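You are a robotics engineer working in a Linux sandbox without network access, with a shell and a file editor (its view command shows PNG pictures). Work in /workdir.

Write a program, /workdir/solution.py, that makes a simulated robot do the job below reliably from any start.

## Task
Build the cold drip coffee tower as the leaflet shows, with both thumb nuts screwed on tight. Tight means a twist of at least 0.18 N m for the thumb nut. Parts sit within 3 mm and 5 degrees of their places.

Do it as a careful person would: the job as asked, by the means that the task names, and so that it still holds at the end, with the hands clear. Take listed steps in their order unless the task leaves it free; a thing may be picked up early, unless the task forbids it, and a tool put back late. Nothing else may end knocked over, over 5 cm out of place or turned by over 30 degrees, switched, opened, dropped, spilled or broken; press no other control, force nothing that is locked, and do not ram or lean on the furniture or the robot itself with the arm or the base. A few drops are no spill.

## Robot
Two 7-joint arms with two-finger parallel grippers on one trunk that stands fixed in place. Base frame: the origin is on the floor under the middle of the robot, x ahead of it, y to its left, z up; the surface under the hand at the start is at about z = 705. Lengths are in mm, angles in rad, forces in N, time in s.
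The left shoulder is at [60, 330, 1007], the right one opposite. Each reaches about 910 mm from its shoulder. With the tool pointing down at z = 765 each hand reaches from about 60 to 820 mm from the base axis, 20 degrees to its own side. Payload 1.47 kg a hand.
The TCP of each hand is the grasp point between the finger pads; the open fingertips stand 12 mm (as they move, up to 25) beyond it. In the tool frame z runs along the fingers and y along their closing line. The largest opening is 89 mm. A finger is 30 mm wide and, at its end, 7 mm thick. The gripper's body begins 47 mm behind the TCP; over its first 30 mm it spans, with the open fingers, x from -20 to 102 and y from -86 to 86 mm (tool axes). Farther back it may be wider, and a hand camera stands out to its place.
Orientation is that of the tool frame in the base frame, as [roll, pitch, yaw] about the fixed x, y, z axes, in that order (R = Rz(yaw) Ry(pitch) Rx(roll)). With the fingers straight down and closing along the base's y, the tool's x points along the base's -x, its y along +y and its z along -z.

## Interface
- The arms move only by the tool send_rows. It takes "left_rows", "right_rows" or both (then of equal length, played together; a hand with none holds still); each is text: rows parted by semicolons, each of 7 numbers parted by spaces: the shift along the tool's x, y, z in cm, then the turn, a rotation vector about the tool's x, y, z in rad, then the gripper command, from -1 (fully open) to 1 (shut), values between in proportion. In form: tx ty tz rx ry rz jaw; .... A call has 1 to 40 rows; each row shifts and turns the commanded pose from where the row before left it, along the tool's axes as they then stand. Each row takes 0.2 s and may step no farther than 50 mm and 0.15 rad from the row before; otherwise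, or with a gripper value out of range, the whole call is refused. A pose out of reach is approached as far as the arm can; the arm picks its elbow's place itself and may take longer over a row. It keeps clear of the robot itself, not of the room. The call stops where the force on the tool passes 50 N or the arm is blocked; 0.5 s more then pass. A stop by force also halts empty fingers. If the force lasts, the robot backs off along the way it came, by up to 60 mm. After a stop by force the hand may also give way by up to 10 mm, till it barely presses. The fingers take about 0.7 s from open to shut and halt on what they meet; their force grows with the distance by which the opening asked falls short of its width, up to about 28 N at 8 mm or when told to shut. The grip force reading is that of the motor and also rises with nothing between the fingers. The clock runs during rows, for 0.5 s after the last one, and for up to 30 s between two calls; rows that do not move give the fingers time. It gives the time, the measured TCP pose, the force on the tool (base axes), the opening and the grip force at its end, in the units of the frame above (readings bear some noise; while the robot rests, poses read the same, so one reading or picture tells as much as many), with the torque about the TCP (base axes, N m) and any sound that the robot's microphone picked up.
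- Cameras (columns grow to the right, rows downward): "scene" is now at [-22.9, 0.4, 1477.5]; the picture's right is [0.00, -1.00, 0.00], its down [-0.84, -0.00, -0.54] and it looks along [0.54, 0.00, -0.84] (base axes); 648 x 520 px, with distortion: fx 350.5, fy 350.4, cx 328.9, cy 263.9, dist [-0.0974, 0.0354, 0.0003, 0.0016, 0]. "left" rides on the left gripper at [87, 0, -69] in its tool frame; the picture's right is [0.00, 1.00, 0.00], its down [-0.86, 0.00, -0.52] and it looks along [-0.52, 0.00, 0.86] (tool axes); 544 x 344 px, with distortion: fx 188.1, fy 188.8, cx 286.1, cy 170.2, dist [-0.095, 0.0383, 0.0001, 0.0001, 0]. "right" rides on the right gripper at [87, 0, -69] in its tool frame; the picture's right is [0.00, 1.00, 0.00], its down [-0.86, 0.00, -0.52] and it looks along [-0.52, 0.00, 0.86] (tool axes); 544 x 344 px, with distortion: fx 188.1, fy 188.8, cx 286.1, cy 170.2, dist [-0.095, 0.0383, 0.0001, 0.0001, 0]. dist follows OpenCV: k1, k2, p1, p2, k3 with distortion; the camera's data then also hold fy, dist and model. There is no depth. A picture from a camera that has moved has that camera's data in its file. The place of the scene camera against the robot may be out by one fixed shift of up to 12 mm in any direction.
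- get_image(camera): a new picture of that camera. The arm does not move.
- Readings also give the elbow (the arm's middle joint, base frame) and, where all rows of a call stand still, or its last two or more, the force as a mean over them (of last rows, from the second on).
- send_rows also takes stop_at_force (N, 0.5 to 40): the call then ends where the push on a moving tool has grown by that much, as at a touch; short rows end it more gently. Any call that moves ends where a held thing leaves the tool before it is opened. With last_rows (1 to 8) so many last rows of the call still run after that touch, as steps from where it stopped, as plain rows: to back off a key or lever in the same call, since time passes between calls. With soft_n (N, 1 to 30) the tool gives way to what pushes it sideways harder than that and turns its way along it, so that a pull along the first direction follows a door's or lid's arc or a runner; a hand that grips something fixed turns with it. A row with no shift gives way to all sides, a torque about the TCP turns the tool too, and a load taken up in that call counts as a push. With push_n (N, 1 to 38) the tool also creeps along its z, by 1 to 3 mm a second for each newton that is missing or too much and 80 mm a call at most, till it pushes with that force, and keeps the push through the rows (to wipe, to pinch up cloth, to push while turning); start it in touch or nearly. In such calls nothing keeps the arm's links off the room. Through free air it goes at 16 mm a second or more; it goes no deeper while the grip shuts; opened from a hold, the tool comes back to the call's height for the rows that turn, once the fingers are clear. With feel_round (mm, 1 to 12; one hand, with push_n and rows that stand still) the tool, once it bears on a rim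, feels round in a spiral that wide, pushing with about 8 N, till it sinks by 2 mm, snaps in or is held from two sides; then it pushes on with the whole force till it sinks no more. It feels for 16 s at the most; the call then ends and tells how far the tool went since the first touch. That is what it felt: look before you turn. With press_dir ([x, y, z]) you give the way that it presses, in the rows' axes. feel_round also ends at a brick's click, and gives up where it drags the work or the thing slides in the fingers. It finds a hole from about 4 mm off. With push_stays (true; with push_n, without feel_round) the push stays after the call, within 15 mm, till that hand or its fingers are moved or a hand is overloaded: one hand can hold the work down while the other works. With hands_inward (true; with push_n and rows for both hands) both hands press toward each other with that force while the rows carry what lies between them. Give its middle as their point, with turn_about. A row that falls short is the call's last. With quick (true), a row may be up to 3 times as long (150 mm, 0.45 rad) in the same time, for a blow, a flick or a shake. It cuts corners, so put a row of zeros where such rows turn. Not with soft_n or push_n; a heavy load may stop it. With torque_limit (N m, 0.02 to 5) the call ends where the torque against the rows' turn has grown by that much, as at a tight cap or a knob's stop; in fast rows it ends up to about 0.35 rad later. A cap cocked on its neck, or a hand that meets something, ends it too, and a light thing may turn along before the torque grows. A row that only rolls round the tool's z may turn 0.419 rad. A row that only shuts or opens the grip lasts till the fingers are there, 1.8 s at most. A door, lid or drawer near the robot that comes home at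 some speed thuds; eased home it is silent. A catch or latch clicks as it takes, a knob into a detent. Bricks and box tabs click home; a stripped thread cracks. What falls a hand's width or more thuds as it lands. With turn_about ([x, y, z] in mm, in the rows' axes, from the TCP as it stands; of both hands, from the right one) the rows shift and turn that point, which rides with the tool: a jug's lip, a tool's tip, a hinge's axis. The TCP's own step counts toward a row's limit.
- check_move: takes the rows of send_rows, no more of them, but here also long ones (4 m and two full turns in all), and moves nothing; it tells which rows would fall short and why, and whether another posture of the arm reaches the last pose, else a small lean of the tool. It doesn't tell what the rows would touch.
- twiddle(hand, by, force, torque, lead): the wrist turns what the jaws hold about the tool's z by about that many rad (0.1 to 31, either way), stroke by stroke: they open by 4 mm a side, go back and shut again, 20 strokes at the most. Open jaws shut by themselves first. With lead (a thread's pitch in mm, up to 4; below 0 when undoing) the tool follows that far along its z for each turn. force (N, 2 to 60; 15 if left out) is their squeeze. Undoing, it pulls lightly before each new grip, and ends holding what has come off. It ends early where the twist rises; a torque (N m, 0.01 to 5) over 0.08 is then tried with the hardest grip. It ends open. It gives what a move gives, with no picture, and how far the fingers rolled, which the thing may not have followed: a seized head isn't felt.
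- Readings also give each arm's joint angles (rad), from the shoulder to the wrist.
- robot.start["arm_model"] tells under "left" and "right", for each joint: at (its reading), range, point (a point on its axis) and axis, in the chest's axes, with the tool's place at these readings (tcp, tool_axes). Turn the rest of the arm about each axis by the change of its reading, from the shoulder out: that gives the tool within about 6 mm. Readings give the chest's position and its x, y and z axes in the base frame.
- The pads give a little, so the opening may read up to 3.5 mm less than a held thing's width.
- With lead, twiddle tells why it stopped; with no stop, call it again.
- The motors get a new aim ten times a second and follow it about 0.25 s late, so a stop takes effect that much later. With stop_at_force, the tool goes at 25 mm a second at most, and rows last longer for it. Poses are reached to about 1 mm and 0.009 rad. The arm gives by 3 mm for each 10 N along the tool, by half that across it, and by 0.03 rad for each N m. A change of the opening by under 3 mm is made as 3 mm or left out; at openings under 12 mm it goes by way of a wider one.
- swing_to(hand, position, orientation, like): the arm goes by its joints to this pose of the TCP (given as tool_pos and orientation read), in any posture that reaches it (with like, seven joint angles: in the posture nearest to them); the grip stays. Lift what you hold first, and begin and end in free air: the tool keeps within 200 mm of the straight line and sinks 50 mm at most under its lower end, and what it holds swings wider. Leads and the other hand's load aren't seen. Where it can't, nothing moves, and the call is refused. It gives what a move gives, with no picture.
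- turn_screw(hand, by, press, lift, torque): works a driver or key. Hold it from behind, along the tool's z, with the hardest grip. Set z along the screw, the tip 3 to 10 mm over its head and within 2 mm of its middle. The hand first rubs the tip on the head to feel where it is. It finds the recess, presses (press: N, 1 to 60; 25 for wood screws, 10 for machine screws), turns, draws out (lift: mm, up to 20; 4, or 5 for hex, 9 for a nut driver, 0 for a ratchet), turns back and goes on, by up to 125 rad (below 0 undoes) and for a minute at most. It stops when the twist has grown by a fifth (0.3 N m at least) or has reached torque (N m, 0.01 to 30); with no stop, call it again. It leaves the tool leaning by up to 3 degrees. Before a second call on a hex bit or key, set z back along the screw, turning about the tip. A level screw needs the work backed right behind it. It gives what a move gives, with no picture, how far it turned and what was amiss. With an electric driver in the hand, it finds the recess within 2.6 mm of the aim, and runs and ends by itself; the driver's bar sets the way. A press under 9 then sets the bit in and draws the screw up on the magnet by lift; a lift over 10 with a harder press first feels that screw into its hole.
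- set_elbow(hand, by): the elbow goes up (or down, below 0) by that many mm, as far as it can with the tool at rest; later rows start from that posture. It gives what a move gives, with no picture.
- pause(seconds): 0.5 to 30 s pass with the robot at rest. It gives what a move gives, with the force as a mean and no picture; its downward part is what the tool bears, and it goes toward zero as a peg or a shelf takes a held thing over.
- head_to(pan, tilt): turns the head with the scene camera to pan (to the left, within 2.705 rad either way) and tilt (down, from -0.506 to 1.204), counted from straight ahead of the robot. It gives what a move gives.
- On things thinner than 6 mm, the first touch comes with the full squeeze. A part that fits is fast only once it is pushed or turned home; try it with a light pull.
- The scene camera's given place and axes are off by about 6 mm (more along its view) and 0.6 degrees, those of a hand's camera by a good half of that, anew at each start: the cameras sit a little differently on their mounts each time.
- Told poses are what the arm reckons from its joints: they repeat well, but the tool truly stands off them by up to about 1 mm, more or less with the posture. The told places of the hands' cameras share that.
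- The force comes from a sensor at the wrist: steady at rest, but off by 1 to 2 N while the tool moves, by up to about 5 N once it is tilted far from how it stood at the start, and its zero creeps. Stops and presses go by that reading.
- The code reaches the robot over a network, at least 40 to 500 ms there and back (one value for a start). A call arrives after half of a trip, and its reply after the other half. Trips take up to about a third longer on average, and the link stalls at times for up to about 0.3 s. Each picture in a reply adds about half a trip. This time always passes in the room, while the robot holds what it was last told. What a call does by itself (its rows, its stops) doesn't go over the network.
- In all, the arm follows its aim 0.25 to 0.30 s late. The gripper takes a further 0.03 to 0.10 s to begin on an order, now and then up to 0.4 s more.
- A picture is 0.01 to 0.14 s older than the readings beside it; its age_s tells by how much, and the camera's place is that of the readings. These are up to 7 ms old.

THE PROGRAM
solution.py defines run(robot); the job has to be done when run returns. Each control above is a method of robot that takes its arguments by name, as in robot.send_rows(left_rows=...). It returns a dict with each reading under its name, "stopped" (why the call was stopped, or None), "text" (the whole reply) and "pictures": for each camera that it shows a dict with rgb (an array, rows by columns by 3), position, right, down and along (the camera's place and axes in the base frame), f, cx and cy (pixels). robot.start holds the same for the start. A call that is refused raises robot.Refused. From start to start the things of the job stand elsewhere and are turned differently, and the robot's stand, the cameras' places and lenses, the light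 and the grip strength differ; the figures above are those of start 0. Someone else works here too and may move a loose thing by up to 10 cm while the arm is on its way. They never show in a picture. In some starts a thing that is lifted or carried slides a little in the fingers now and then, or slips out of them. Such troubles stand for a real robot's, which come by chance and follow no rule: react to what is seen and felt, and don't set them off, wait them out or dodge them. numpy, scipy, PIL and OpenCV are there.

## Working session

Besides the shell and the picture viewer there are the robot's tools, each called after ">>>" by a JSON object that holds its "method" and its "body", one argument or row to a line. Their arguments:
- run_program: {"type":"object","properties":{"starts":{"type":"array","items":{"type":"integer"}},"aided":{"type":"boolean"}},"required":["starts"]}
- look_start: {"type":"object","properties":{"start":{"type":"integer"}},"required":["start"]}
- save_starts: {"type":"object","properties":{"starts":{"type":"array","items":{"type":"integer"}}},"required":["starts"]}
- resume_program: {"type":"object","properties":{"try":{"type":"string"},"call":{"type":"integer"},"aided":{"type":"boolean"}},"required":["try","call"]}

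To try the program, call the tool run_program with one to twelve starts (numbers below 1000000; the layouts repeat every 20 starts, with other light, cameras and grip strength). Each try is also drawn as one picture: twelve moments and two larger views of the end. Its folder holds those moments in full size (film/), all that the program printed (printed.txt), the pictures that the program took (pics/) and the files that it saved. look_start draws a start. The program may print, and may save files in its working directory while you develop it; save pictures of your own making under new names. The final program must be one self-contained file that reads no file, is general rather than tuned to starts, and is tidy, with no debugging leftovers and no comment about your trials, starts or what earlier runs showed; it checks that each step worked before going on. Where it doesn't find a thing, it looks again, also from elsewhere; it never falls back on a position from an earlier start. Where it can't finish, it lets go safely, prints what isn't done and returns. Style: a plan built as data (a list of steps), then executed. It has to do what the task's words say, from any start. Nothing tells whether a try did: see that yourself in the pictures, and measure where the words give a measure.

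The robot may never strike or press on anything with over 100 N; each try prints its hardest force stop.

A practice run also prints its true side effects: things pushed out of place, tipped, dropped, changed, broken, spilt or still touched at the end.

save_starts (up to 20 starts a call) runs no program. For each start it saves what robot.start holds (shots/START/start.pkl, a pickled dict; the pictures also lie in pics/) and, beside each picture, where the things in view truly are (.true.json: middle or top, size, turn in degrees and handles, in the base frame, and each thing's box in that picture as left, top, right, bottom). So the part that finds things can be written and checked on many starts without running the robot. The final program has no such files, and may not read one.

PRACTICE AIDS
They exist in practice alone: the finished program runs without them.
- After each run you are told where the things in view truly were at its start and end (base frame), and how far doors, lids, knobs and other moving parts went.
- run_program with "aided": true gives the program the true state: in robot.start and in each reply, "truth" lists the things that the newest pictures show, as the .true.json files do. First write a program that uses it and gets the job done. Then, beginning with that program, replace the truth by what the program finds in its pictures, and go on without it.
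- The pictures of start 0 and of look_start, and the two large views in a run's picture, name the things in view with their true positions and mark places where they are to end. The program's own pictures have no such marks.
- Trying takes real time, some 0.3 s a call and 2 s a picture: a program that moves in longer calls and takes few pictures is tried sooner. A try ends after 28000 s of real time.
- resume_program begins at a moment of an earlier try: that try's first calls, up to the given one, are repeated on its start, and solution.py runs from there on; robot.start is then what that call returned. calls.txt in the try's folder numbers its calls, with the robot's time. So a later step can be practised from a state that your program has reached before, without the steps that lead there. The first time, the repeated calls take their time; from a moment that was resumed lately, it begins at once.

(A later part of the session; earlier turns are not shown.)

```bash
cd /workdir && ls && wc -l src/*.py dev/*.py && cat build.py ed.py sec.sh
```

```text
build.py
dev
dev_motion.py
dv.py
ed.py
lib.py
mont.py
pics
runs
sec.sh
shots
solution.py
src
start0
tmp
  214 src/a_geom.py
   71 src/b_parts.py
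  163 src/c_vision.py
  123 src/d_search.py
  119 src/e_arm.py
  201 src/f_bench.py
  243 src/g_job.py
   17 dev/lattice.py
    1 dev/model.py
   15 dev/scan.py
   27 dev/screw.py
   20 dev/survey.py
   82 dev/trace.py
 1296 total
import glob,sys,pickle,numpy as np
parts=sorted(glob.glob('/workdir/src/[a-z]_*.py'))
text=''.join(open(f).read() for f in parts)
def pl(x):
    if isinstance(x,dict): return {k:pl(v) for k,v in x.items()}
    if isinstance(x,(list,tuple)): return [pl(v) for v in x]
    return x.tolist() if hasattr(x,'tolist') else x
for extra in sys.argv[1:]:
    if ':' in extra:      # run:first step[:last step]
        run,name,*last=extra.split(':'); d=glob.glob(f'/workdir/runs/{run}*')[0]; L=pickle.load(open(d+'/log.pkl','rb'))
        text+=f'\nRESUME = {(name,pl(L["states"][name]),pl(L["model"]))!r}\nLAST = {(last or [None])[0]!r}\n'; print('resume',d.split('/')[-1],'call',L['states'][name]['n'])
    else: text+='\n\n'+open('/workdir/dev/'+extra+'.py').read()
compile(text,'solution.py','exec')
open('/workdir/solution.py','w').write(text); print(len(text.splitlines()),'lines')
def sub(path, old, new, count=1):
    path='/workdir/'+path
    t=open(path).read(); assert old in t, (path, old); open(path,'w').write(t.replace(old,new) if count==0 else t.replace(old,new,count))
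def between(path, a, b, new):
    path='/workdir/'+path
    t=open(path).read(); i=t.index(a); j=t.index(b,i) if b else len(t); open(path,'w').write(t[:i]+new+t[j:])
A,B,C,D,E_,F,G=['src/'+n for n in ('a_geom.py','b_parts.py','c_vision.py','d_search.py','e_arm.py','f_bench.py','g_job.py')]
#!/bin/bash
# sec.sh run "step" [all]
f=$(ls -d runs/$1*|head -1)/trace.txt
awk -v s="== $2" 'index($0,"== ")==1{p=index($0,s)==1} p' $f | if [ -n "$3" ]; then cat; else grep -v -E "^   [0-9]+ (send|look|swin)" ; fi | cut -c1-${W:-175}
```

```bash
cd /workdir && cat src/a_geom.py src/b_parts.py
```

```text
"""Builds the cold drip coffee tower of the leaflet.

Every part has a shape model. The hand cameras are calibrated on the tower's base; after that a
part is found by fitting its model's edges to pictures: where it lies, how it sits in the fingers
and where it has been put. PLAN lists the leaflet's steps; run() works through them.
Lengths are in mm, angles in rad, forces in N.
"""
from copy import copy
from dataclasses import dataclass, field
from functools import cache

import cv2
import numpy as np
from scipy.optimize import least_squares
from scipy.spatial.transform import Rotation

UP = np.array([0.0, 0.0, 1.0])
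DEG = np.pi / 180


class Trouble(Exception):
    """A step cannot be finished."""


class Setback(Trouble):
    """A step has to be begun again."""


class Slipped(Setback):
    """The part has left the fingers."""


# ---------------------------------------------------------------- poses

def turn(vector):
    return Rotation.from_rotvec(np.array(vector, float)).as_matrix()


def turn_of(matrix):
    return Rotation.from_matrix(matrix).as_rotvec()


def wrap(angle, period=2 * np.pi):
    return (angle + period / 2) % period - period / 2


def norm(vectors):
    return np.linalg.norm(vectors, axis=-1)


def unit(vectors):
    return vectors / np.maximum(norm(vectors), 1e-9)[..., None]


class Pose:
    """A frame: its origin p and its axes, the columns of R."""

    def __init__(self, p=(0, 0, 0), R=np.eye(3)):
        self.p, self.R = np.array(p, float), np.array(R, float)

    def __matmul__(self, other):
        return Pose(self.place(other.p), self.R @ other.R)

    def place(self, points):
        return np.asarray(points, float) @ self.R.T + self.p

    def local(self, points):
        return (np.asarray(points, float) - self.p) @ self.R

    def inverse(self):
        return Pose(-self.p @ self.R, self.R.T)

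    def moved(self, shift, spin=(0, 0, 0)):
        return Pose(self.p + shift, turn(spin) @ self.R)

    def about(self, point, spin):
        return Pose(point + turn(spin) @ (self.p - point), turn(spin) @ self.R)

    @property
    def yaw(self):
        return np.arctan2(self.R[1, 0], self.R[0, 0])

    @property
    def tilt(self):
        return np.arccos(min(1.0, abs(self.R[2, 2])))


def upright(p, yaw=0.0):
    return Pose(p, turn(UP * yaw))


# ---------------------------------------------------------------- shapes

class Box:
    """A block of the given width and depth about (x, y), between two heights."""

    def __init__(self, width, depth, low, high, x=0.0, y=0.0):
        self.middle = np.array([x, y, (low + high) / 2])
        self.half = np.array([width, depth, high - low]) / 2

    def distance(self, points):
        over = np.abs(points - self.middle) - self.half
        return norm(np.maximum(over, 0)) + np.minimum(over.max(-1), 0)

    def creases(self, step):
        for axis in range(3):
            count = max(5, int(2 * self.half[axis] / step))
            along = np.linspace(-1, 1, count) * max(self.half[axis] - 1.5, 0.5 * self.half[axis])
            tangent = np.eye(3)[axis]
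            for a, b in ((1, 1), (1, -1), (-1, 1), (-1, -1)):
                corner = self.middle + np.roll([0, a, b], axis) * self.half
                yield corner + along[:, None] * tangent, np.tile(tangent, (count, 1))

    def outlines(self, eye, step):
        return ()


class Round:
    """A body of revolution about z; its section is a polygon of (radius, height) corners."""
    CELL, RIM = 0.25, 4.0

    def __init__(self, *section):
        self.section = np.array(section, float)
        self.low = np.array([0, self.section[:, 1].min()]) - self.RIM
        self.high = self.section.max(0) + self.RIM
        corners = np.where(self.section[:, :1] > 0, self.section, self.section - [self.RIM, 0])
        solid = np.zeros(np.ceil((self.high - self.low) / self.CELL).astype(int)[::-1] + 1, np.uint8)
        cv2.fillPoly(solid, [np.round((corners - self.low) / self.CELL).astype(np.int32)], 1)
        outside, inside = (cv2.distanceTransform(m, cv2.DIST_L2, 5) for m in (1 - solid, solid))
        self.table = (outside - np.maximum(inside - 1, 0)) * self.CELL

    def distance(self, points):
        flat = np.stack([np.hypot(points[..., 0], points[..., 1]), points[..., 2]], -1)
        near = np.clip(flat, self.low, self.high)
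        cell = np.round((near - self.low) / self.CELL).astype(int)
        return self.table[cell[..., 1], cell[..., 0]] + norm(flat - near)

    def creases(self, step):
        for radius, height in self.section[self.section[:, 0] > 0]:
            a = np.linspace(0, 2 * np.pi, max(16, int(2 * np.pi * radius / step)), endpoint=False)
            yield (np.stack([radius * np.cos(a), radius * np.sin(a), 0 * a + height], 1),
                   np.stack([-np.sin(a), np.cos(a), 0 * a], 1))

    def outlines(self, eye, step):
        """The lines along which the eye's rays graze the walls."""
        away, facing = max(np.hypot(eye[0], eye[1]), 1e-6), np.arctan2(eye[1], eye[0])
        for (r0, z0), (r1, z1) in zip(self.section, np.roll(self.section, -1, 0)):
            if z1 - z0 < 2 or max(r0, r1) == 0:
                continue
            cosine = (r0 + (r1 - r0) * (eye[2] - z0) / (z1 - z0)) / away
            if abs(cosine) >= 1:
                continue
            count = max(3, int(np.hypot(r1 - r0, z1 - z0) / step * 1.5))
            share = (np.arange(count)[:, None] + 0.5) / count
            for a in facing + np.arccos(cosine) * np.array([-1, 1]):
                start, end = (np.array([r * np.cos(a), r * np.sin(a), z]) for r, z in ((r0, z0), (r1, z1)))
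                yield start + share * (end - start), np.tile(unit(end - start), (count, 1))


def disc(radius, low, high):
    return Round((0, low), (radius, low), (radius, high), (0, high))


class Shape:
    """Solids less cuts, with the edges that a camera can see of them."""

    def __init__(self, solids, cuts=(), step=3.0):
        self.solids, self.cuts, self.step = solids, cuts, step
        lines = [line for body in (*solids, *cuts) for line in body.creases(step)]
        points, tangents = (np.vstack(column) for column in zip(*lines))
        # A real crease has neither half nor all or none of its surroundings inside the shape.
        side = unit(np.cross(tangents, [0.3, 0.5, 0.8]))
        a = np.linspace(0, 2 * np.pi, 32, endpoint=False)[:, None, None]
        around = points + 0.9 * (np.cos(a) * side + np.sin(a) * np.cross(tangents, side))
        filled = (self.distance(around) < 0).mean(0)
        real = (abs(filled - 0.5) > 0.07) & (abs(filled - 0.5) < 0.45)
        self.points, self.tangents = points[real], tangents[real]
        self.middle = (self.points.min(0) + self.points.max(0)) / 2
        self.reach = norm(self.points - self.middle).max() + 2
        self.height = self.points[:, 2].max()
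        cloud = np.random.default_rng(0).uniform(self.points.min(0), self.points.max(0), (4000, 3))
        self.core = cloud[self.distance(cloud) < -0.7][:60]

    def distance(self, points):
        gap = np.min([body.distance(points) for body in self.solids], 0)
        for cut in self.cuts:
            gap = np.maximum(gap, 0.02 - cut.distance(points))
        return gap

    def hides(self, points, eye, margin=-0.35):
        """Which of the points are out of the eye's sight behind this shape."""
        ways, lengths = unit(eye - points), norm(eye - points)
        along = ((self.middle - points) * ways).sum(1)
        spare = self.reach ** 2 - norm(self.middle - points) ** 2 + along ** 2
        hidden = np.zeros(len(points), bool)
        live = np.flatnonzero(spare > 0)
        half = np.sqrt(spare[live])
        at, end = np.maximum(along[live] - half, 1.0), np.minimum(along[live] + half, lengths[live])
        while len(live):
            gap = self.distance(points[live] + at[:, None] * ways[live])
            hidden[live] = (gap < margin) & (at < end)
            at = at + np.maximum(gap, 1.2)
            going = ~hidden[live] & (at < end)
            live, at, end = live[going], at[going], end[going]
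        return hidden

    def edges(self, eye):
        """Points and tangents of the creases and outlines that show from the eye."""
        lines = [(self.points, self.tangents)]
        lines += [line for body in self.solids for line in body.outlines(eye, self.step)]
        points, tangents = (np.vstack(column) for column in zip(*lines))
        shown = ~self.hides(points, eye) & (self.distance(points) < 0.5)
        return points[shown], tangents[shown]


def shelf(outer, inner, hole):
    return Shape([Box(176, 32, 0, 12), disc(outer, 0, 12)],
                 [disc(inner, 0, 12), Box(hole, hole, 0, 12, -70), Box(hole, hole, 0, 12, 70)])


def stopper(flange, plug, mouth, hole):
    return Shape([Round((hole, 0), (plug, 0), (plug, 7), (flange, 7), (flange, 20), (mouth, 20), (hole, 7))])


@dataclass
class Grip:
    width: float
    height: float           # the pads take the part at this height,
    past: float             # and their tips reach so far past it
    pitches: tuple = (30, 40, 20)       # leans of the hand to choose from, degrees
    along: float = 0.0      # off the middle, along the part's x
    sinks: tuple = (0, 3, 6, 9)         # the slides down the pads that the hand's camera can tell apart


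@dataclass(eq=False)
class Kind:
    """What is known of a sort of part. Its origin is the middle of its underside."""
    shape: Shape
    tone: tuple             # mean and spread of red/green, blue/green and lightness, against the base's grey
    spread: tuple
    grip: Grip = None
    period: float = 0.0     # the turn that leaves it the same; 0 if it is round
    lean: float = 0.002     # how far it may lean where it lies


BASE = Kind(Shape([Box(200, 124, 0, 24)],
                  [disc(42.5, 19, 24), Box(15.5, 15.5, 9, 24, -70), Box(15.5, 15.5, 9, 24, 70)]),
            (0, 0, 0), (.08, .08, .35), period=np.pi)
LONG_POST = Kind(Shape([Box(24, 24, 14, 139), Box(14.2, 14.2, 0, 164.5)]),
                 (.33, -.28, -.42), (.1, .08, .35), Grip(24, 122, 14, (0, 15, 25)), np.pi / 2, .01)
SHORT_POST = Kind(Shape([Box(24, 24, 0, 85), disc(4, 85, 107)]),
                  (.28, -.27, -.52), (.1, .08, .35), Grip(24, 66, 14, (0, 15, 25)), np.pi / 2)
CUP_SHELF = Kind(shelf(39, 27.5, 15.5), (.27, -.19, -.1), (.09, .06, .35), Grip(32, 12, 10, (0,), 56), np.pi, .15)
FLASK_SHELF = Kind(shelf(36, 24.5, 10), (.08, -.17, .65), (.06, .08, .3), Grip(32, 12, 10, (0,), 53), np.pi, .15)
NUT = Kind(Shape([Round((0, 0), (13, 0), (13, 15.8), (11, 18), (0, 18))], step=2),
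           (.21, -.74, .05), (.12, .2, .6), Grip(26, 18, 14, (0,)))
JUG = Kind(Shape([Round((0, 0), (41, 0), (41, 45), (26, 63), (26, 80), (23.7, 80), (23.7, 60), (0, 60))]),
           (-.07, -.01, .5), (.06, .04, .4), Grip(52, 80.5, 12))
FLASK = Kind(Shape([Round((0, 0), (23.5, 0), (23.5, 20), (41, 35), (41, 70), (26, 88), (26, 104), (23.7, 104),
                          (23.7, 84), (0, 84))]),
             (-.07, -.01, .5), (.06, .04, .4), Grip(52, 105, 12))
CUP = Kind(Shape([Round((0, 0), (26.5, 0), (26.5, 30), (31, 30), (31, 35), (26.5, 35), (26.5, 64), (23.7, 64),
                        (23.7, 4), (0, 4))]),
           (-.01, -.05, -.4), (.1, .07, .45), Grip(53, 55, 12))
FUNNEL = Kind(stopper(27, 22.5, 17.5, 4.5), (-.01, -.01, -.55), (.06, .05, .3), Grip(54, 18.5, 9))
CUP_LID = Kind(stopper(27.4, 22.5, 18, 4), (.02, -.05, .72), (.05, .05, .3), Grip(55, 18.5, 9))
FLASK_LID = Kind(stopper(26.9, 22.5, 11.8, 11.8), (.66, -.22, -.05), (.14, .08, .4), Grip(54, 18.5, 9))
SIEVE = Kind(Shape([Round((0, 0), (21.6, 0), (21.6, 4.5), (2.8, 4.5), (2.8, 36), (7, 36), (7, 50), (0, 50))], step=2),
             (0, -.02, .05), (.07, .05, .5), Grip(14, 50, 10, (0, 8)))
NEEDLE = Kind(Shape([Round((0, 0), (3, 4), (3, 114), (7, 114), (7, 132), (0, 132))], step=2),
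              (.12, -.5, 0), (.14, .3, .5), Grip(14, 126, 10, sinks=(0,)), lean=.02)


def finger_reach(gap):
    """How far the fingertips stand beyond the TCP."""
    return 25 - 13 * (max(gap - 22, 0) / 67) ** 2


@cache
def hand_shape(gap):
    reach = finger_reach(gap)
    fingers = [Box(32, 12, -50, reach + 1, 0, side * (gap / 2 + 7.5)) for side in (-1, 1)]
    links = [Box(26, 50, -90, reach - 36, 0, side * (gap / 2 + 22)) for side in (-1, 1)]
    return Shape([Box(56, 108, -160, -45, 8), *fingers, *links], step=30)
```

```bash
cd /workdir && cat src/c_vision.py src/d_search.py
```

```text
# ---------------------------------------------------------------- pictures

def tones(colours):
    red, green, blue = np.moveaxis(np.log(np.maximum(colours, 0) + 10), -1, 0)
    return np.stack([red - green, blue - green, green], -1)


class View:
    """One picture and its camera. `masks` are the (shape, pose) pairs of what stood there."""

    def __init__(self, picture, mount=Pose(), grey=(85, 85, 85)):
        axes = np.stack([picture["right"], picture["down"], picture["along"]], 1)
        self.told = Pose(picture["position"], Rotation.from_matrix(axes).as_matrix())
        self.camera = self.told @ mount
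        self.masks, self.grey = [], np.array(grey, float)
        self.focus = np.array([picture["f"], picture["fy"]])
        self.centre = np.array([picture["cx"], picture["cy"]])
        self.lens = np.array(picture["dist"], float)
        self.image = cv2.GaussianBlur(np.asarray(picture["rgb"], np.float32), (0, 0), 0.6)
        self.size = np.array(self.image.shape[1::-1])

    def within(self, frame):
        """This view with everything counted from the given frame."""
        view, back = copy(self), frame.inverse()
        view.camera, view.masks = back @ self.camera, [(shape, back @ pose) for shape, pose in self.masks]
        return view

    def project(self, points):
        local = self.camera.local(points)
        x, y = (np.clip(local[..., i] / np.maximum(local[..., 2], 1.0), -3, 3) for i in (0, 1))
        k1, k2, p1, p2, k3 = self.lens
        r2 = x * x + y * y
        radial = 1 + r2 * (k1 + r2 * (k2 + r2 * k3))
        bent = np.stack([x * radial + 2 * p1 * x * y + p2 * (r2 + 2 * x * x),
                         y * radial + p1 * (r2 + 2 * y * y) + 2 * p2 * x * y], -1)
        return bent * self.focus + self.centre

    def slopes(self, points):
        """Pixels per mm, as (point, base axis, picture axis)."""
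        return (self.project(points[:, None] + 0.1 * np.eye(3)) - self.project(points)[:, None]) / 0.1

    def inside(self, pixels, border=4):
        return ((pixels > border) & (pixels < self.size - 1 - border)).all(-1)

    def sees(self, points, shape, pose):
        """Which of these points of a shape (own frame) are in the picture and behind nothing else."""
        points = pose.place(points)
        seen = self.inside(self.project(points))
        for other, there in self.masks:
            if other.solids is not shape.solids or norm(there.place(shape.middle) - pose.place(shape.middle)) > 25:
                seen[seen] = ~other.hides(there.local(points[seen]), there.local(self.camera.p), 1.0)
        return seen

    def colours(self, pixels):
        grid = pixels.reshape(len(pixels), -1, 2).astype(np.float32)
        found = cv2.remap(self.image, grid, None, cv2.INTER_CUBIC, borderMode=cv2.BORDER_REPLICATE)
        return found.reshape(*pixels.shape[:-1], 3)

    def likeness(self, kind, pixels):
        """How well the colours at these pixels suit the kind, from 0 to 1."""
        off = (tones(self.colours(pixels)) - tones(self.grey) - kind.tone) / kind.spread
        return 1 / (1 + (off ** 2).sum(-1) / 4) ** 2

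    def edges(self, shape, pose):
        """The model's edge points that show here, and their tangents, in its own frame."""
        points, tangents = shape.edges(pose.local(self.camera.p))
        seen = self.sees(points, shape, pose)
        return points[seen], tangents[seen]

    def normals(self, points, tangents):
        along = unit(self.project(points + 0.2 * tangents) - self.project(points))
        return np.stack([-along[:, 1], along[:, 0]], 1)

    def nearest_edges(self, pixels, normals, span):
        """For each pixel: how far along its normal the picture has an edge, and how clear it is."""
        steps = np.arange(-span - 1.5, span + 1.6, 0.5)
        along = normals[:, ::-1] * [1, -1]
        line = pixels[:, None] + steps[:, None] * normals[:, None]
        profile = sum(self.colours(line + side * along[:, None]) for side in (-1, 0, 1)) / 3
        light = (np.maximum(profile, 1) / 128) ** 2         # the lens blurs light, not pixel values
        slope = norm(light[:, 2:] - light[:, :-2])
        before, here, after, steps = slope[:, :-2], slope[:, 1:-1], slope[:, 2:], steps[2:-2]
        contrast = 64 * here / np.sqrt(light[:, 2:-2].mean(2) + 0.05)
        worth = np.sqrt(contrast) * np.exp(-(steps / span) ** 2) * ((here >= before) & (here > after))
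        best = np.arange(len(pixels)), worth.argmax(1)
        bend = np.minimum(before[best] + after[best] - 2 * here[best], -1e-9)
        offset = steps[best[1]] + np.clip(0.25 * (before[best] - after[best]) / bend, -0.3, 0.3)
        strength = contrast[best] * (worth[best] > 0)
        return offset, strength ** 2 / (strength ** 2 + 9.0 ** 2)


@dataclass
class Matches:
    """Model points (own frame) and the picture edges that they should lie on."""
    view: View
    points: np.ndarray
    normals: np.ndarray
    pixels: np.ndarray
    clear: np.ndarray

    @classmethod
    def near(cls, view, pose, points, tangents, span):
        placed = pose.place(points)
        pixels, normals = view.project(placed), view.normals(placed, tangents @ pose.R.T)
        offset, clear = view.nearest_edges(pixels, normals, span)
        return cls(view, points, normals, pixels + offset[:, None] * normals, clear)

    def misses(self, pose):
        """Misses in pixels, and their slopes along the base axes."""
        placed = pose.place(self.points)
        miss = ((self.view.project(placed) - self.pixels) * self.normals).sum(1)
        return miss, np.einsum("nij,nj->ni", self.view.slopes(placed), self.normals)

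    def weights(self, miss, scale):
        return self.clear / (1 + (miss / scale) ** 2) ** 2


def as_seen(shape, view, pose):
    """The shape with just the edges that this view shows of it, each moved to where it shows."""
    points, tangents = view.edges(shape, pose)
    found = Matches.near(view, pose, points, tangents, 2)
    miss, slope = found.misses(pose)
    points = points - (slope * (miss / (slope ** 2).sum(1))[:, None]) @ pose.R
    clear = np.flatnonzero(found.clear > 0.25)
    kept = clear[np.unique(np.round(found.pixels[clear] / 2), axis=0, return_index=True)[1]]
    seen = copy(shape)
    seen.edges = lambda eye: (points[kept], tangents[kept])
    return seen


@dataclass
class Fit:
    pose: Pose
    score: float            # share of the expected edges that the pictures show
    count: int = 0
    matches: list = field(default_factory=list)


def refine(shape, views, pose, slack, spans=(4, 3, 2, 1.5, 1.5), anchor=None, axes=np.eye(3)):
    """Fits the shape to the views. `slack` tells by how much it may shift along and turn about
    the columns of `axes`, counted from the anchor."""
    anchor = anchor or pose
    basis = np.kron(np.eye(2), axes) * slack
    matches = []
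    for index, span in enumerate(spans):
        if index % 3 == 0:
            shown = [(view, *view.edges(shape, pose)) for view in views]
        matches = [Matches.near(view, pose, p, t, span) for view, p, t in shown if len(p)]
        if not matches:
            return Fit(pose, 0.0)
        for _ in range(3):
            strayed = np.linalg.solve(basis, np.r_[pose.p - anchor.p, turn_of(pose.R @ anchor.R.T)])
            matrix, vector = np.eye(6), -strayed
            for match in matches:
                miss, slope = match.misses(pose)
                rows = np.hstack([slope, np.cross(match.points @ pose.R.T, slope)]) @ basis
                weighted = rows.T * match.weights(miss, span / 2) * 2
                matrix, vector = matrix + weighted @ rows, vector - weighted @ miss
            pose = pose.moved(*(basis @ np.linalg.solve(matrix, vector)).reshape(2, 3))
    found = np.concatenate([m.clear * np.exp(-(m.misses(pose)[0] / 0.8) ** 2) for m in matches])
    return Fit(pose, float(found.mean()), len(found), matches)



def plan_maps(kind, views, grid):
    """The views laid onto a level grid: where they show the kind's colour, and edges (as doubled directions)."""
    total, seen = 0.0, 0.5
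    for view in views:
        pixels = view.project(grid)
        flat = cv2.GaussianBlur(view.colours(pixels), (0, 0), 0.5)
        slope = cv2.Sobel(flat, -1, 0, 1) + 1j * cv2.Sobel(flat, -1, 1, 0)
        doubled = (slope ** 2).sum(-1)
        doubled /= abs(doubled) + 45.0 ** 2
        inside = view.inside(pixels)[..., None]
        total = total + np.stack([view.likeness(kind, pixels), doubled.real, doubled.imag], -1) * inside
        seen = seen + inside
    return (total / seen).astype(np.float32)


def blobs(kind, views, middle, half, count, cell=2.0):
    """The upright poses about `middle` at which the views show the kind's colour and its level edges."""
    shape = kind.shape
    points, tangents = shape.edges(UP * 2000)
    points, tangents = points[abs(tangents[:, 2]) < 0.1], tangents[abs(tangents[:, 2]) < 0.1]
    heights, counts = np.unique(points[:, 2].round(1), return_counts=True)
    side = int(np.hypot(*points[:, :2].T).max() / cell) + 3
    near = np.arange(-side, side + 1) * cell
    xs, ys = (middle[i] + np.arange(-half[i] - near[-1], half[i] + near[-1], cell) for i in (0, 1))
    yaws = np.arange(0, kind.period, 5 * DEG if side > 20 else 15 * DEG) if kind.period else [0.0]
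    colour, edge = np.zeros((2, len(yaws), len(xs), len(ys)), np.float32)
    for height in heights[np.argsort(-counts)[:3]]:
        maps = plan_maps(kind, views, np.stack(np.broadcast_arrays(xs[:, None], ys, middle[2] + height), -1))
        level = abs(points[:, 2] - height) < 0.1
        for index, yaw in enumerate(yaws):
            turned = upright((0, 0, 0), yaw)
            section = np.stack(np.broadcast_arrays(near[:, None], near, height - 1), -1)
            solid = shape.distance(turned.local(section)) < 0
            colour[index] += cv2.filter2D(maps[..., 0], -1, solid / max(solid.sum(), 1))
            across = -((tangents[level] @ turned.R.T) @ [1, 1j, 0]) ** 2
            outline = np.zeros(solid.shape, complex)
            np.add.at(outline, tuple(np.round(turned.place(points[level])[:, :2] / cell).astype(int).T + side), across)
            edge[index] += cv2.filter2D(maps[..., 1], -1, outline.real) + cv2.filter2D(maps[..., 2], -1, outline.imag)
    scores = np.maximum(edge, 0) * np.maximum(colour, 0)
    best = scores.max(0) * ((abs(xs - middle[0]) < half[0])[:, None] & (abs(ys - middle[1]) < half[1]))
    for _ in range(count):
        i, j = np.unravel_index(best.argmax(), best.shape)
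        if best[i, j] > 0:
            yield upright((xs[i], ys[j], middle[2]), yaws[scores[:, i, j].argmax()])
        best[np.hypot(xs[:, None] - xs[i], ys - ys[j]) < 15] = 0


def colour_fit(kind, views, pose):
    core = kind.shape.core
    found = [view.likeness(kind, view.project(pose.place(core)))[view.sees(core, kind.shape, pose)] for view in views]
    return float(np.concatenate(found).sum() / (sum(map(len, found)) + 1))


def judged(kind, views, pose, slack, **options):
    """A fit whose score takes in the colour."""
    fit = refine(kind.shape, views, pose, slack, **options)
    fit.score *= np.sqrt(colour_fit(kind, views, fit.pose))
    return fit


def polished(kind, views, fit, slack, **options):
    """Fits again from poses round about, as long as that finds a better one."""
    middle, lean = kind.shape.middle, min(slack[3], 0.12)
    nudges = [(5 * way, 0 * way) for way in np.eye(3)]
    nudges += [(0 * UP, lean * way) for way in np.eye(3)[:2] if lean > 0.03]
    nudges += [(0 * UP, UP * min(0.4, 8 / np.hypot(*kind.shape.points[:, :2].max(0))))] * bool(kind.period)
    for _ in range(3):
        start = fit
        for shift, spin in nudges:
            for sign in (1, -1):
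                pose = fit.pose.moved(sign * shift, sign * spin)
                pose.p += fit.pose.R @ middle - pose.R @ middle
                trial = judged(kind, views, pose, slack, **options)
                fit = trial if trial.score > fit.score + 0.01 else fit
        if fit is start:
            break
    return fit


def candidates(kind, views, middle, half, slack, count=4):
    """Fits of the kind to its likeliest blobs, the best first."""
    fits = [judged(kind, views, pose, slack) for pose in blobs(kind, views, middle, half, count)]
    return sorted(fits, key=lambda fit: -fit.score)


def calibrate(sightings, base):
    """Finds the base's pose and the cameras' seats that suit all pictures of the base best.
    `sightings` holds a list of Matches for each camera."""
    def unpack(x):
        return upright(base.p + x[:3], base.yaw + x[3] / 100), [Pose(m[:3], turn(m[3:] / 100)) for m in x[4:].reshape(-1, 6)]

    def misses(x):
        pose, mounts = unpack(x)
        found = [x[4:] / 30]
        for mount, matches in zip(mounts, sightings):
            for m in matches:
                m.view.camera = m.view.told @ mount
                top = (m.points[:, 2] > BASE.shape.height - 0.1) & (m.clear > 0.3)
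                found.append(((m.view.project(pose.place(m.points[top])) - m.pixels[top]) * m.normals[top]).sum(1))
        return np.concatenate(found)

    result = least_squares(misses, np.zeros(4 + 6 * len(sightings)), loss="soft_l1", f_scale=0.3)
    return *unpack(result.x), float(np.mean(np.abs(misses(result.x)) < 1))


def calibrate_on(base, view_sets):
    """Calibrates each camera by its set of views. Returns the base's pose, the seats and the share of edges met."""
    sightings = []
    for views in view_sets:
        found = [candidates(BASE, [view], base.p, (45, 45), [8, 8, 10, .01, .01, .15], count=1) for view in views]
        sightings.append([fits[0].matches[0] for fits in found if fits and fits[0].score > 0.3])
        if len(sightings[-1]) < len(views) - 2:
            return base, [], 0.0
    for matches in sightings:       # the base looks the same either way round
        for m in matches:
            placed = norm(m.view.project(base.place(m.points)) - m.pixels).sum()
            if norm(m.view.project(base.place(m.points * [-1, -1, 1])) - m.pixels).sum() < placed:
                m.points = m.points * [-1, -1, 1]
    base, mounts, _ = calibrate(sightings, base)
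    sightings = [[Matches.near(m.view, base, *m.view.edges(BASE.shape, base), 1.5) for m in matches] for matches in sightings]
    return calibrate(sightings, base)
```

```bash
cd /workdir && cat src/e_arm.py src/f_bench.py
```

```text
# ---------------------------------------------------------------- arms

CAMERA = Pose([86.7, 0, -68.8], turn([-0.4258, -0.425, 1.5285]))       # a hand's camera in its tool frame
WIDEST = 89.0


def tool_axes(heading, pitch=0.0):
    """Fingers down, the camera toward the heading, and the fingers leaning that way by the pitch."""
    return turn(UP * heading) @ turn([0, -pitch, 0]) @ np.diag([1.0, -1.0, -1.0])


def line(start, goal, count):
    """Poses from start to goal. The hand turns by way of its middle position, never round the back."""
    middle = tool_axes(0)
    first, last = turn_of(start.R @ middle.T), turn_of(goal.R @ middle.T)
    return [Pose(start.p + share * (goal.p - start.p), turn(first + share * (last - first)) @ middle)
            for share in np.linspace(0, 1, count + 1)]


class Arm:
    def __init__(self, robot, side):
        self.robot, self.side, self.reply = robot, side, robot.start
        self.model = {key: np.array(value, float) for key, value in robot.start["arm_model"][side].items()}
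        self.chest = Pose(robot.start["chest position"], np.transpose(robot.start["chest axes"]))
        self.shoulder = self.chest.place(self.model["point"][0])
        self.outward = np.sign(self.shoulder[1])
        self.mount, self.grey = Pose(), (85, 85, 85)        # the camera's true seat and its view of the base's grey
        self.bias = np.zeros(3)                             # the tool's place by its camera, less its reading
        self.opening = WIDEST
        self.holds, self.held = None, Pose()                # the part in the fingers and its pose in the tool frame

    def read(self, name):
        return np.array(self.reply[f"{self.side}_{name}"], float)

    @property
    def pose(self):
        return Pose(self.read("tool_pos") + self.bias, Rotation.from_euler("xyz", self.read("orientation")).as_matrix())

    @property
    def gap(self):
        return float(self.read("finger_gap"))

    @property
    def force(self):
        return self.read("wrist_force")

    def forward(self, angles):
        """The tool's pose, and each joint's axis and point."""
        frame, axes, points = self.chest, [], []
        for axis, point, angle in zip(self.model["axis"], self.model["point"], angles - self.model["at"]):
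            axes.append(frame.R @ axis)
            points.append(frame.place(point))
            spin = turn(axis * angle)
            frame = frame @ Pose(point - spin @ point, spin)
        return frame @ Pose(self.model["tcp"], self.model["tool_axes"].T), np.array(axes), np.array(points)

    def posture(self, pose):
        """Joint angles for the pose with the elbow up, or None where the arm does not reach it with ease."""
        way = pose.p - self.shoulder
        angles = np.array([np.arctan2(way[1], way[0]) * self.model["axis"][0][2], 0.2, 0, 1.8, 0, 1.2, 0])
        for _ in range(40):
            tool, axes, points = self.forward(angles)
            miss = np.r_[pose.p - tool.p, 300 * turn_of(pose.R @ tool.R.T)]
            if norm(miss) < 0.3:
                low, high = self.model["range"].T
                easy = (angles > low + 0.15).all() and (angles < high - 0.15).all()
                return angles if easy and norm(points[4] - self.shoulder) < 635 and angles[5] > 0.15 else None
            slopes = np.vstack([np.cross(axes, tool.p - points).T, 300 * axes.T])
            slopes[:, 2] = 0
            change = slopes.T @ np.linalg.solve(slopes @ slopes.T + 100 * np.eye(6), miss)
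            angles = angles + change / max(1, np.abs(change).max() / 0.3)
        return None

    def send(self, rows, **options):
        jaw = 1 - 2 * self.opening / WIDEST
        text = ";".join(" ".join(f"{value:.5f}" for value in (*row, jaw)) for row in rows)
        self.reply = self.robot.send_rows(**{f"{self.side}_rows": text}, **options)
        if self.holds and (self.gap < self.holds.kind.grip.width - 5 or "left the tool" in (self.reply["stopped"] or "")):
            raise Slipped(f"the {self.holds.name} slipped out of the fingers")
        return self.reply["stopped"]

    def move(self, goal, step=45.0, **options):
        """Goes straight to the goal in rows of `step` mm. Tells why it stopped short, if it did."""
        start = self.pose
        ends = line(start, goal, 8)
        angle = sum(norm(turn_of(a.R.T @ b.R)) for a, b in zip(ends, ends[1:]))
        poses = line(start, goal, int(max(norm(goal.p - start.p) / step, angle / 0.13)) + 1)
        rows = [np.r_[a.local(b.p) / 10, turn_of(a.R.T @ b.R)] for a, b in zip(poses, poses[1:])]
        rows.append(np.zeros(6))
        for first in range(0, len(rows), 40):
            stopped = self.send(rows[first:first + 40], **options)
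            if stopped:
                return stopped
        return None

    def go(self, goal, step=45.0):
        """A move through what should be free air."""
        stopped = self.move(goal, step)
        if stopped:
            raise Setback(f"the {self.side} arm stopped on its way: {stopped}")

    def shift(self, by, step=45.0, **options):
        return self.move(self.pose.moved(by), step, **options)

    def open_to(self, opening):
        self.opening = float(np.clip(opening, 0, WIDEST))
        self.send([np.zeros(6)] * 2)

    def swing(self, goal):
        self.reply = self.robot.swing_to(hand=self.side, position=goal.p.tolist(), like=self.posture(goal).tolist(),
                                         orientation=Rotation.from_matrix(goal.R).as_euler("xyz").tolist())

    def look(self):
        view = View(self.robot.get_image(camera=self.side)["pictures"][self.side], self.mount, self.grey)
        self.bias = (view.told @ CAMERA.inverse()).p - self.read("tool_pos")
        view.masks.append((hand_shape(round(self.gap)), self.pose))
        return view


# ---------------------------------------------------------------- the bench

TABLE = 705.0       # about; the base tells it exactly
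FOUND = 0.22        # the score from which a fit counts
# Views of the base for calibration: heading, pitch (degrees), and the TCP from the base's foot (ahead, outward, up).
BASE_VIEWS = [(0, 25, (-50, 30, 250)), (0, 0, (-70, 100, 200)), (-80, 0, (-30, 30, 200)), (0, 0, (-60, 0, 300)),
              (0, 10, (-10, -70, 200)), (80, 0, (-20, 10, 210)), (0, 20, (-20, 0, 150))]
# Views of the parts on either side, likewise, and those for a second search.
SIDE_VIEWS = [(0, 25, (-50, 210, 245)), (0, 25, (-70, 400, 255)), (0, 25, (-140, 300, 270))]
MORE_VIEWS = [(0, 10, (-120, 100, 300)), (0, 10, (-100, 330, 300)), (0, 30, (-20, 300, 330))]


@dataclass(eq=False)
class Part:
    name: str
    kind: Kind
    pose: Pose = None
    views: list = field(default_factory=list)       # the latest views of it at this place
    placed: bool = False

    @property
    def middle(self):
        return self.pose.place(self.kind.shape.middle)

    @property
    def top(self):
        return self.pose.place(self.kind.shape.points)[:, 2].max()

    @property
    def slack(self):
        """How far a fit of it may stray where it lies loose."""
        return np.array([8, 8, 1.5 + 15 * self.kind.lean, self.kind.lean, self.kind.lean, .2])


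class Bench:
    """The arms, the parts and what is known of where they are."""

    def __init__(self, robot, parts):
        self.robot, self.arms = robot, [Arm(robot, "left"), Arm(robot, "right")]
        self.base = Part("tower base", BASE, placed=True)
        self.parts = {part.name: part for part in (self.base, *parts)}
        self.active = None

    def known(self, but=()):
        return [part for part in self.parts.values() if part.pose and part not in but]

    def look(self, arm):
        view = arm.look()
        if arm.holds:
            arm.holds.pose = arm.pose @ arm.held
        view.masks += [(part.kind.shape, part.pose) for part in self.known()]
        return view

    # ---- getting about

    def home(self, arm):
        middle = self.base.pose.p[1] if self.base.pose else 0.0
        return Pose([380, middle + arm.outward * 400, 1090], tool_axes(0, 10 * DEG))

    def use(self, arm):
        """Sends the other arm out of the way."""
        other, self.active = self.active, arm
        if other not in (arm, None):
            self.travel(other, self.home(other))
            other.swing(self.home(other))

    def travel(self, arm, goal):
        """Up, across above all that stands near the way, and down."""
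        start, way = arm.pose, (goal.p - arm.pose.p)[:2]
        hang = 30.0
        if arm.holds:
            hang = max(hang, *(tool.p[2] - (tool @ arm.held).place(arm.holds.kind.shape.points)[:, 2].min() for tool in (start, goal)))
        height = TABLE + 60
        for part in self.known([arm.holds]):
            offset = (part.middle - start.p)[:2]
            if norm(offset - way * np.clip(offset @ way / max(way @ way, 1), 0, 1)) < 150:
                height = max(height, part.top + 18)
        height += hang
        stations = [Pose((*start.p[:2], height), start.R)] * bool(start.p[2] < height - 3)
        stations += [Pose((*goal.p[:2], height), goal.R)] * bool(goal.p[2] < height - 3)
        for station in (*stations, goal):
            arm.go(station)

    def clearance(self, tool, gap, but):
        """The room between the hand and the parts."""
        hand = hand_shape(round(gap))
        corners, room = tool.place(hand.points), 100.0
        for part in self.known(but):
            if norm(part.middle - tool.place(hand.middle)) < hand.reach + part.kind.shape.reach + 20:
                room = min(room, part.kind.shape.distance(part.pose.local(corners)).min(),
                           hand.distance(tool.local(part.pose.place(part.kind.shape.points))).min())
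        return room

    # ---- the first survey

    def spot_base(self):
        for head in (None, (0.0, 1.0), (0.3, 0.85), (-0.3, 0.85)):
            if head:
                self.robot.head_to(pan=head[0], tilt=head[1])
            view = View(self.robot.get_image(camera="scene")["pictures"]["scene"])
            fits = candidates(BASE, [view], (500, 0, TABLE + 5), (230, 320), [10, 10, 8, .01, .01, .1], count=6)
            if fits and fits[0].score > 0.3:
                return upright((*fits[0].pose.p[:2], TABLE), fits[0].pose.yaw)
        raise Trouble("the tower base is not to be seen")

    def views_from(self, arm, stations):
        self.use(arm)
        views = []
        for heading, pitch, (ahead, outward, up) in stations:
            place = self.base.pose.p + [ahead, outward * arm.outward, up]
            place[0] = max(place[0], 300)
            self.travel(arm, Pose(place, tool_axes(heading * DEG, pitch * DEG)))
            views.append(arm.look())
        return views

    def survey(self):
        """Calibrates both hand cameras on the base and finds all parts."""
        for arm in self.arms:
            arm.swing(self.home(arm))
        for _ in range(3):
            self.base.pose = self.spot_base()
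            view_sets = [self.views_from(arm, BASE_VIEWS + SIDE_VIEWS) for arm in self.arms]
            pose, mounts, share = calibrate_on(self.base.pose, [views[:len(BASE_VIEWS)] for views in view_sets])
            if share > 0.85:
                break
            self.use(None)
        else:
            raise Trouble("the hand cameras could not be calibrated")
        self.base.pose = pose
        top = np.array([(x, y, 24) for x in (-88, -55, 55, 88) for y in (-45, -25, 25, 45)])
        for arm, views, arm.mount in zip(self.arms, view_sets, mounts):
            for view in views:
                view.camera = view.told @ arm.mount
            arm.grey = np.median(np.vstack([view.colours(view.project(pose.place(top)))[view.sees(top, BASE.shape, pose)]
                                            for view in views]), 0)
            for view in views:
                view.grey = arm.grey
        self.identify([views[len(BASE_VIEWS):] for views in view_sets])
        if len(self.known()) < len(self.parts):
            self.identify([self.views_from(arm, MORE_VIEWS) for arm in self.arms])

    def free(self, part, pose):
        """Whether the part may be at this pose: on the table or a tray, and not where another one is."""
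        points = pose.place(part.kind.shape.core)
        return (-6 < pose.place(part.kind.shape.points)[:, 2].min() - self.base.pose.p[2] < 18 and
                all((other.kind.shape.distance(other.pose.local(points)) < 0).mean() < 0.15
                    and norm(other.middle - pose.place(part.kind.shape.middle)) > 20 for other in self.known([part])))

    def search(self, part, views, middle, half, count=3):
        floor = self.base.pose.p[2] + (10 if part.kind.period == np.pi else 4)
        fits = candidates(part.kind, views, (*middle[:2], floor), half, part.slack, count)
        return [polished(part.kind, views, fit, part.slack) if part.kind.period == np.pi and fit.score > 0.12 else fit for fit in fits]

    def identify(self, view_sets):
        """Gives each missing part the best fit of its kind that no other part has taken."""
        missing = [part for part in self.parts.values() if not part.pose]
        offers = []
        for arm, views in zip(self.arms, view_sets):
            for part in {part.kind: part for part in missing}.values():
                middle = (460, self.base.pose.p[1] + arm.outward * 270)
                offers += [(fit, part.kind, views) for fit in self.search(part, views, middle, (280, 280), count=4)]
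        for fit, kind, views in sorted(offers, key=lambda offer: -offer[0].score):
            part = next((part for part in missing if part.kind is kind and not part.pose), None)
            if part and fit.score > FOUND + 0.05 and self.free(part, fit.pose):
                part.pose, part.views = fit.pose, list(views)
        for view in sum(view_sets, []):
            view.masks += [(part.kind.shape, part.pose) for part in self.known()]

    # ---- keeping track

    def track(self, part, view):
        """Brings a loose part's pose up to date. Tells whether it is still where it was."""
        fit = judged(part.kind, [view], part.pose, part.slack)
        for other in self.search(part, [view], part.middle, (115, 115), count=2):
            if norm(other.pose.p - fit.pose.p) > 6 and other.score > fit.score * 1.2 and self.free(part, other.pose):
                fit = other
        if fit.score < FOUND or norm(fit.pose.place(part.kind.shape.middle) - part.middle) > 7:
            part.views = []
            part.pose = fit.pose if fit.score >= FOUND else part.pose
            return False
        part.views = part.views[-4:] + [view]
        part.pose = refine(part.kind.shape, part.views, part.pose, part.slack * [1, 1, .1, 1, 1, 1]).pose
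        return True

    def find_again(self, arm, part, near):
        """Looks for a part about a place from three sides, and then all over the table."""
        part.pose, views = None, []
        for ahead, aside in ((-30, 70), (-30, -70), (-90, 0)):
            place = np.array([max(near[0] + ahead, 300), near[1] + aside, TABLE + 240])
            self.travel(arm, Pose(place, tool_axes(0, 20 * DEG)))
            views.append(self.look(arm))
        fits = [fit for fit in self.search(part, views, near, (160, 160), count=5) if self.free(part, fit.pose)]
        if fits and fits[0].score > FOUND + 0.05:
            part.pose, part.views = fits[0].pose, views
        for stations in (SIDE_VIEWS, MORE_VIEWS):
            if not part.pose:
                self.identify([self.views_from(arm, stations) for arm in self.arms])
        if not part.pose:
            raise Trouble(f"the {part.name} is not to be found")
```

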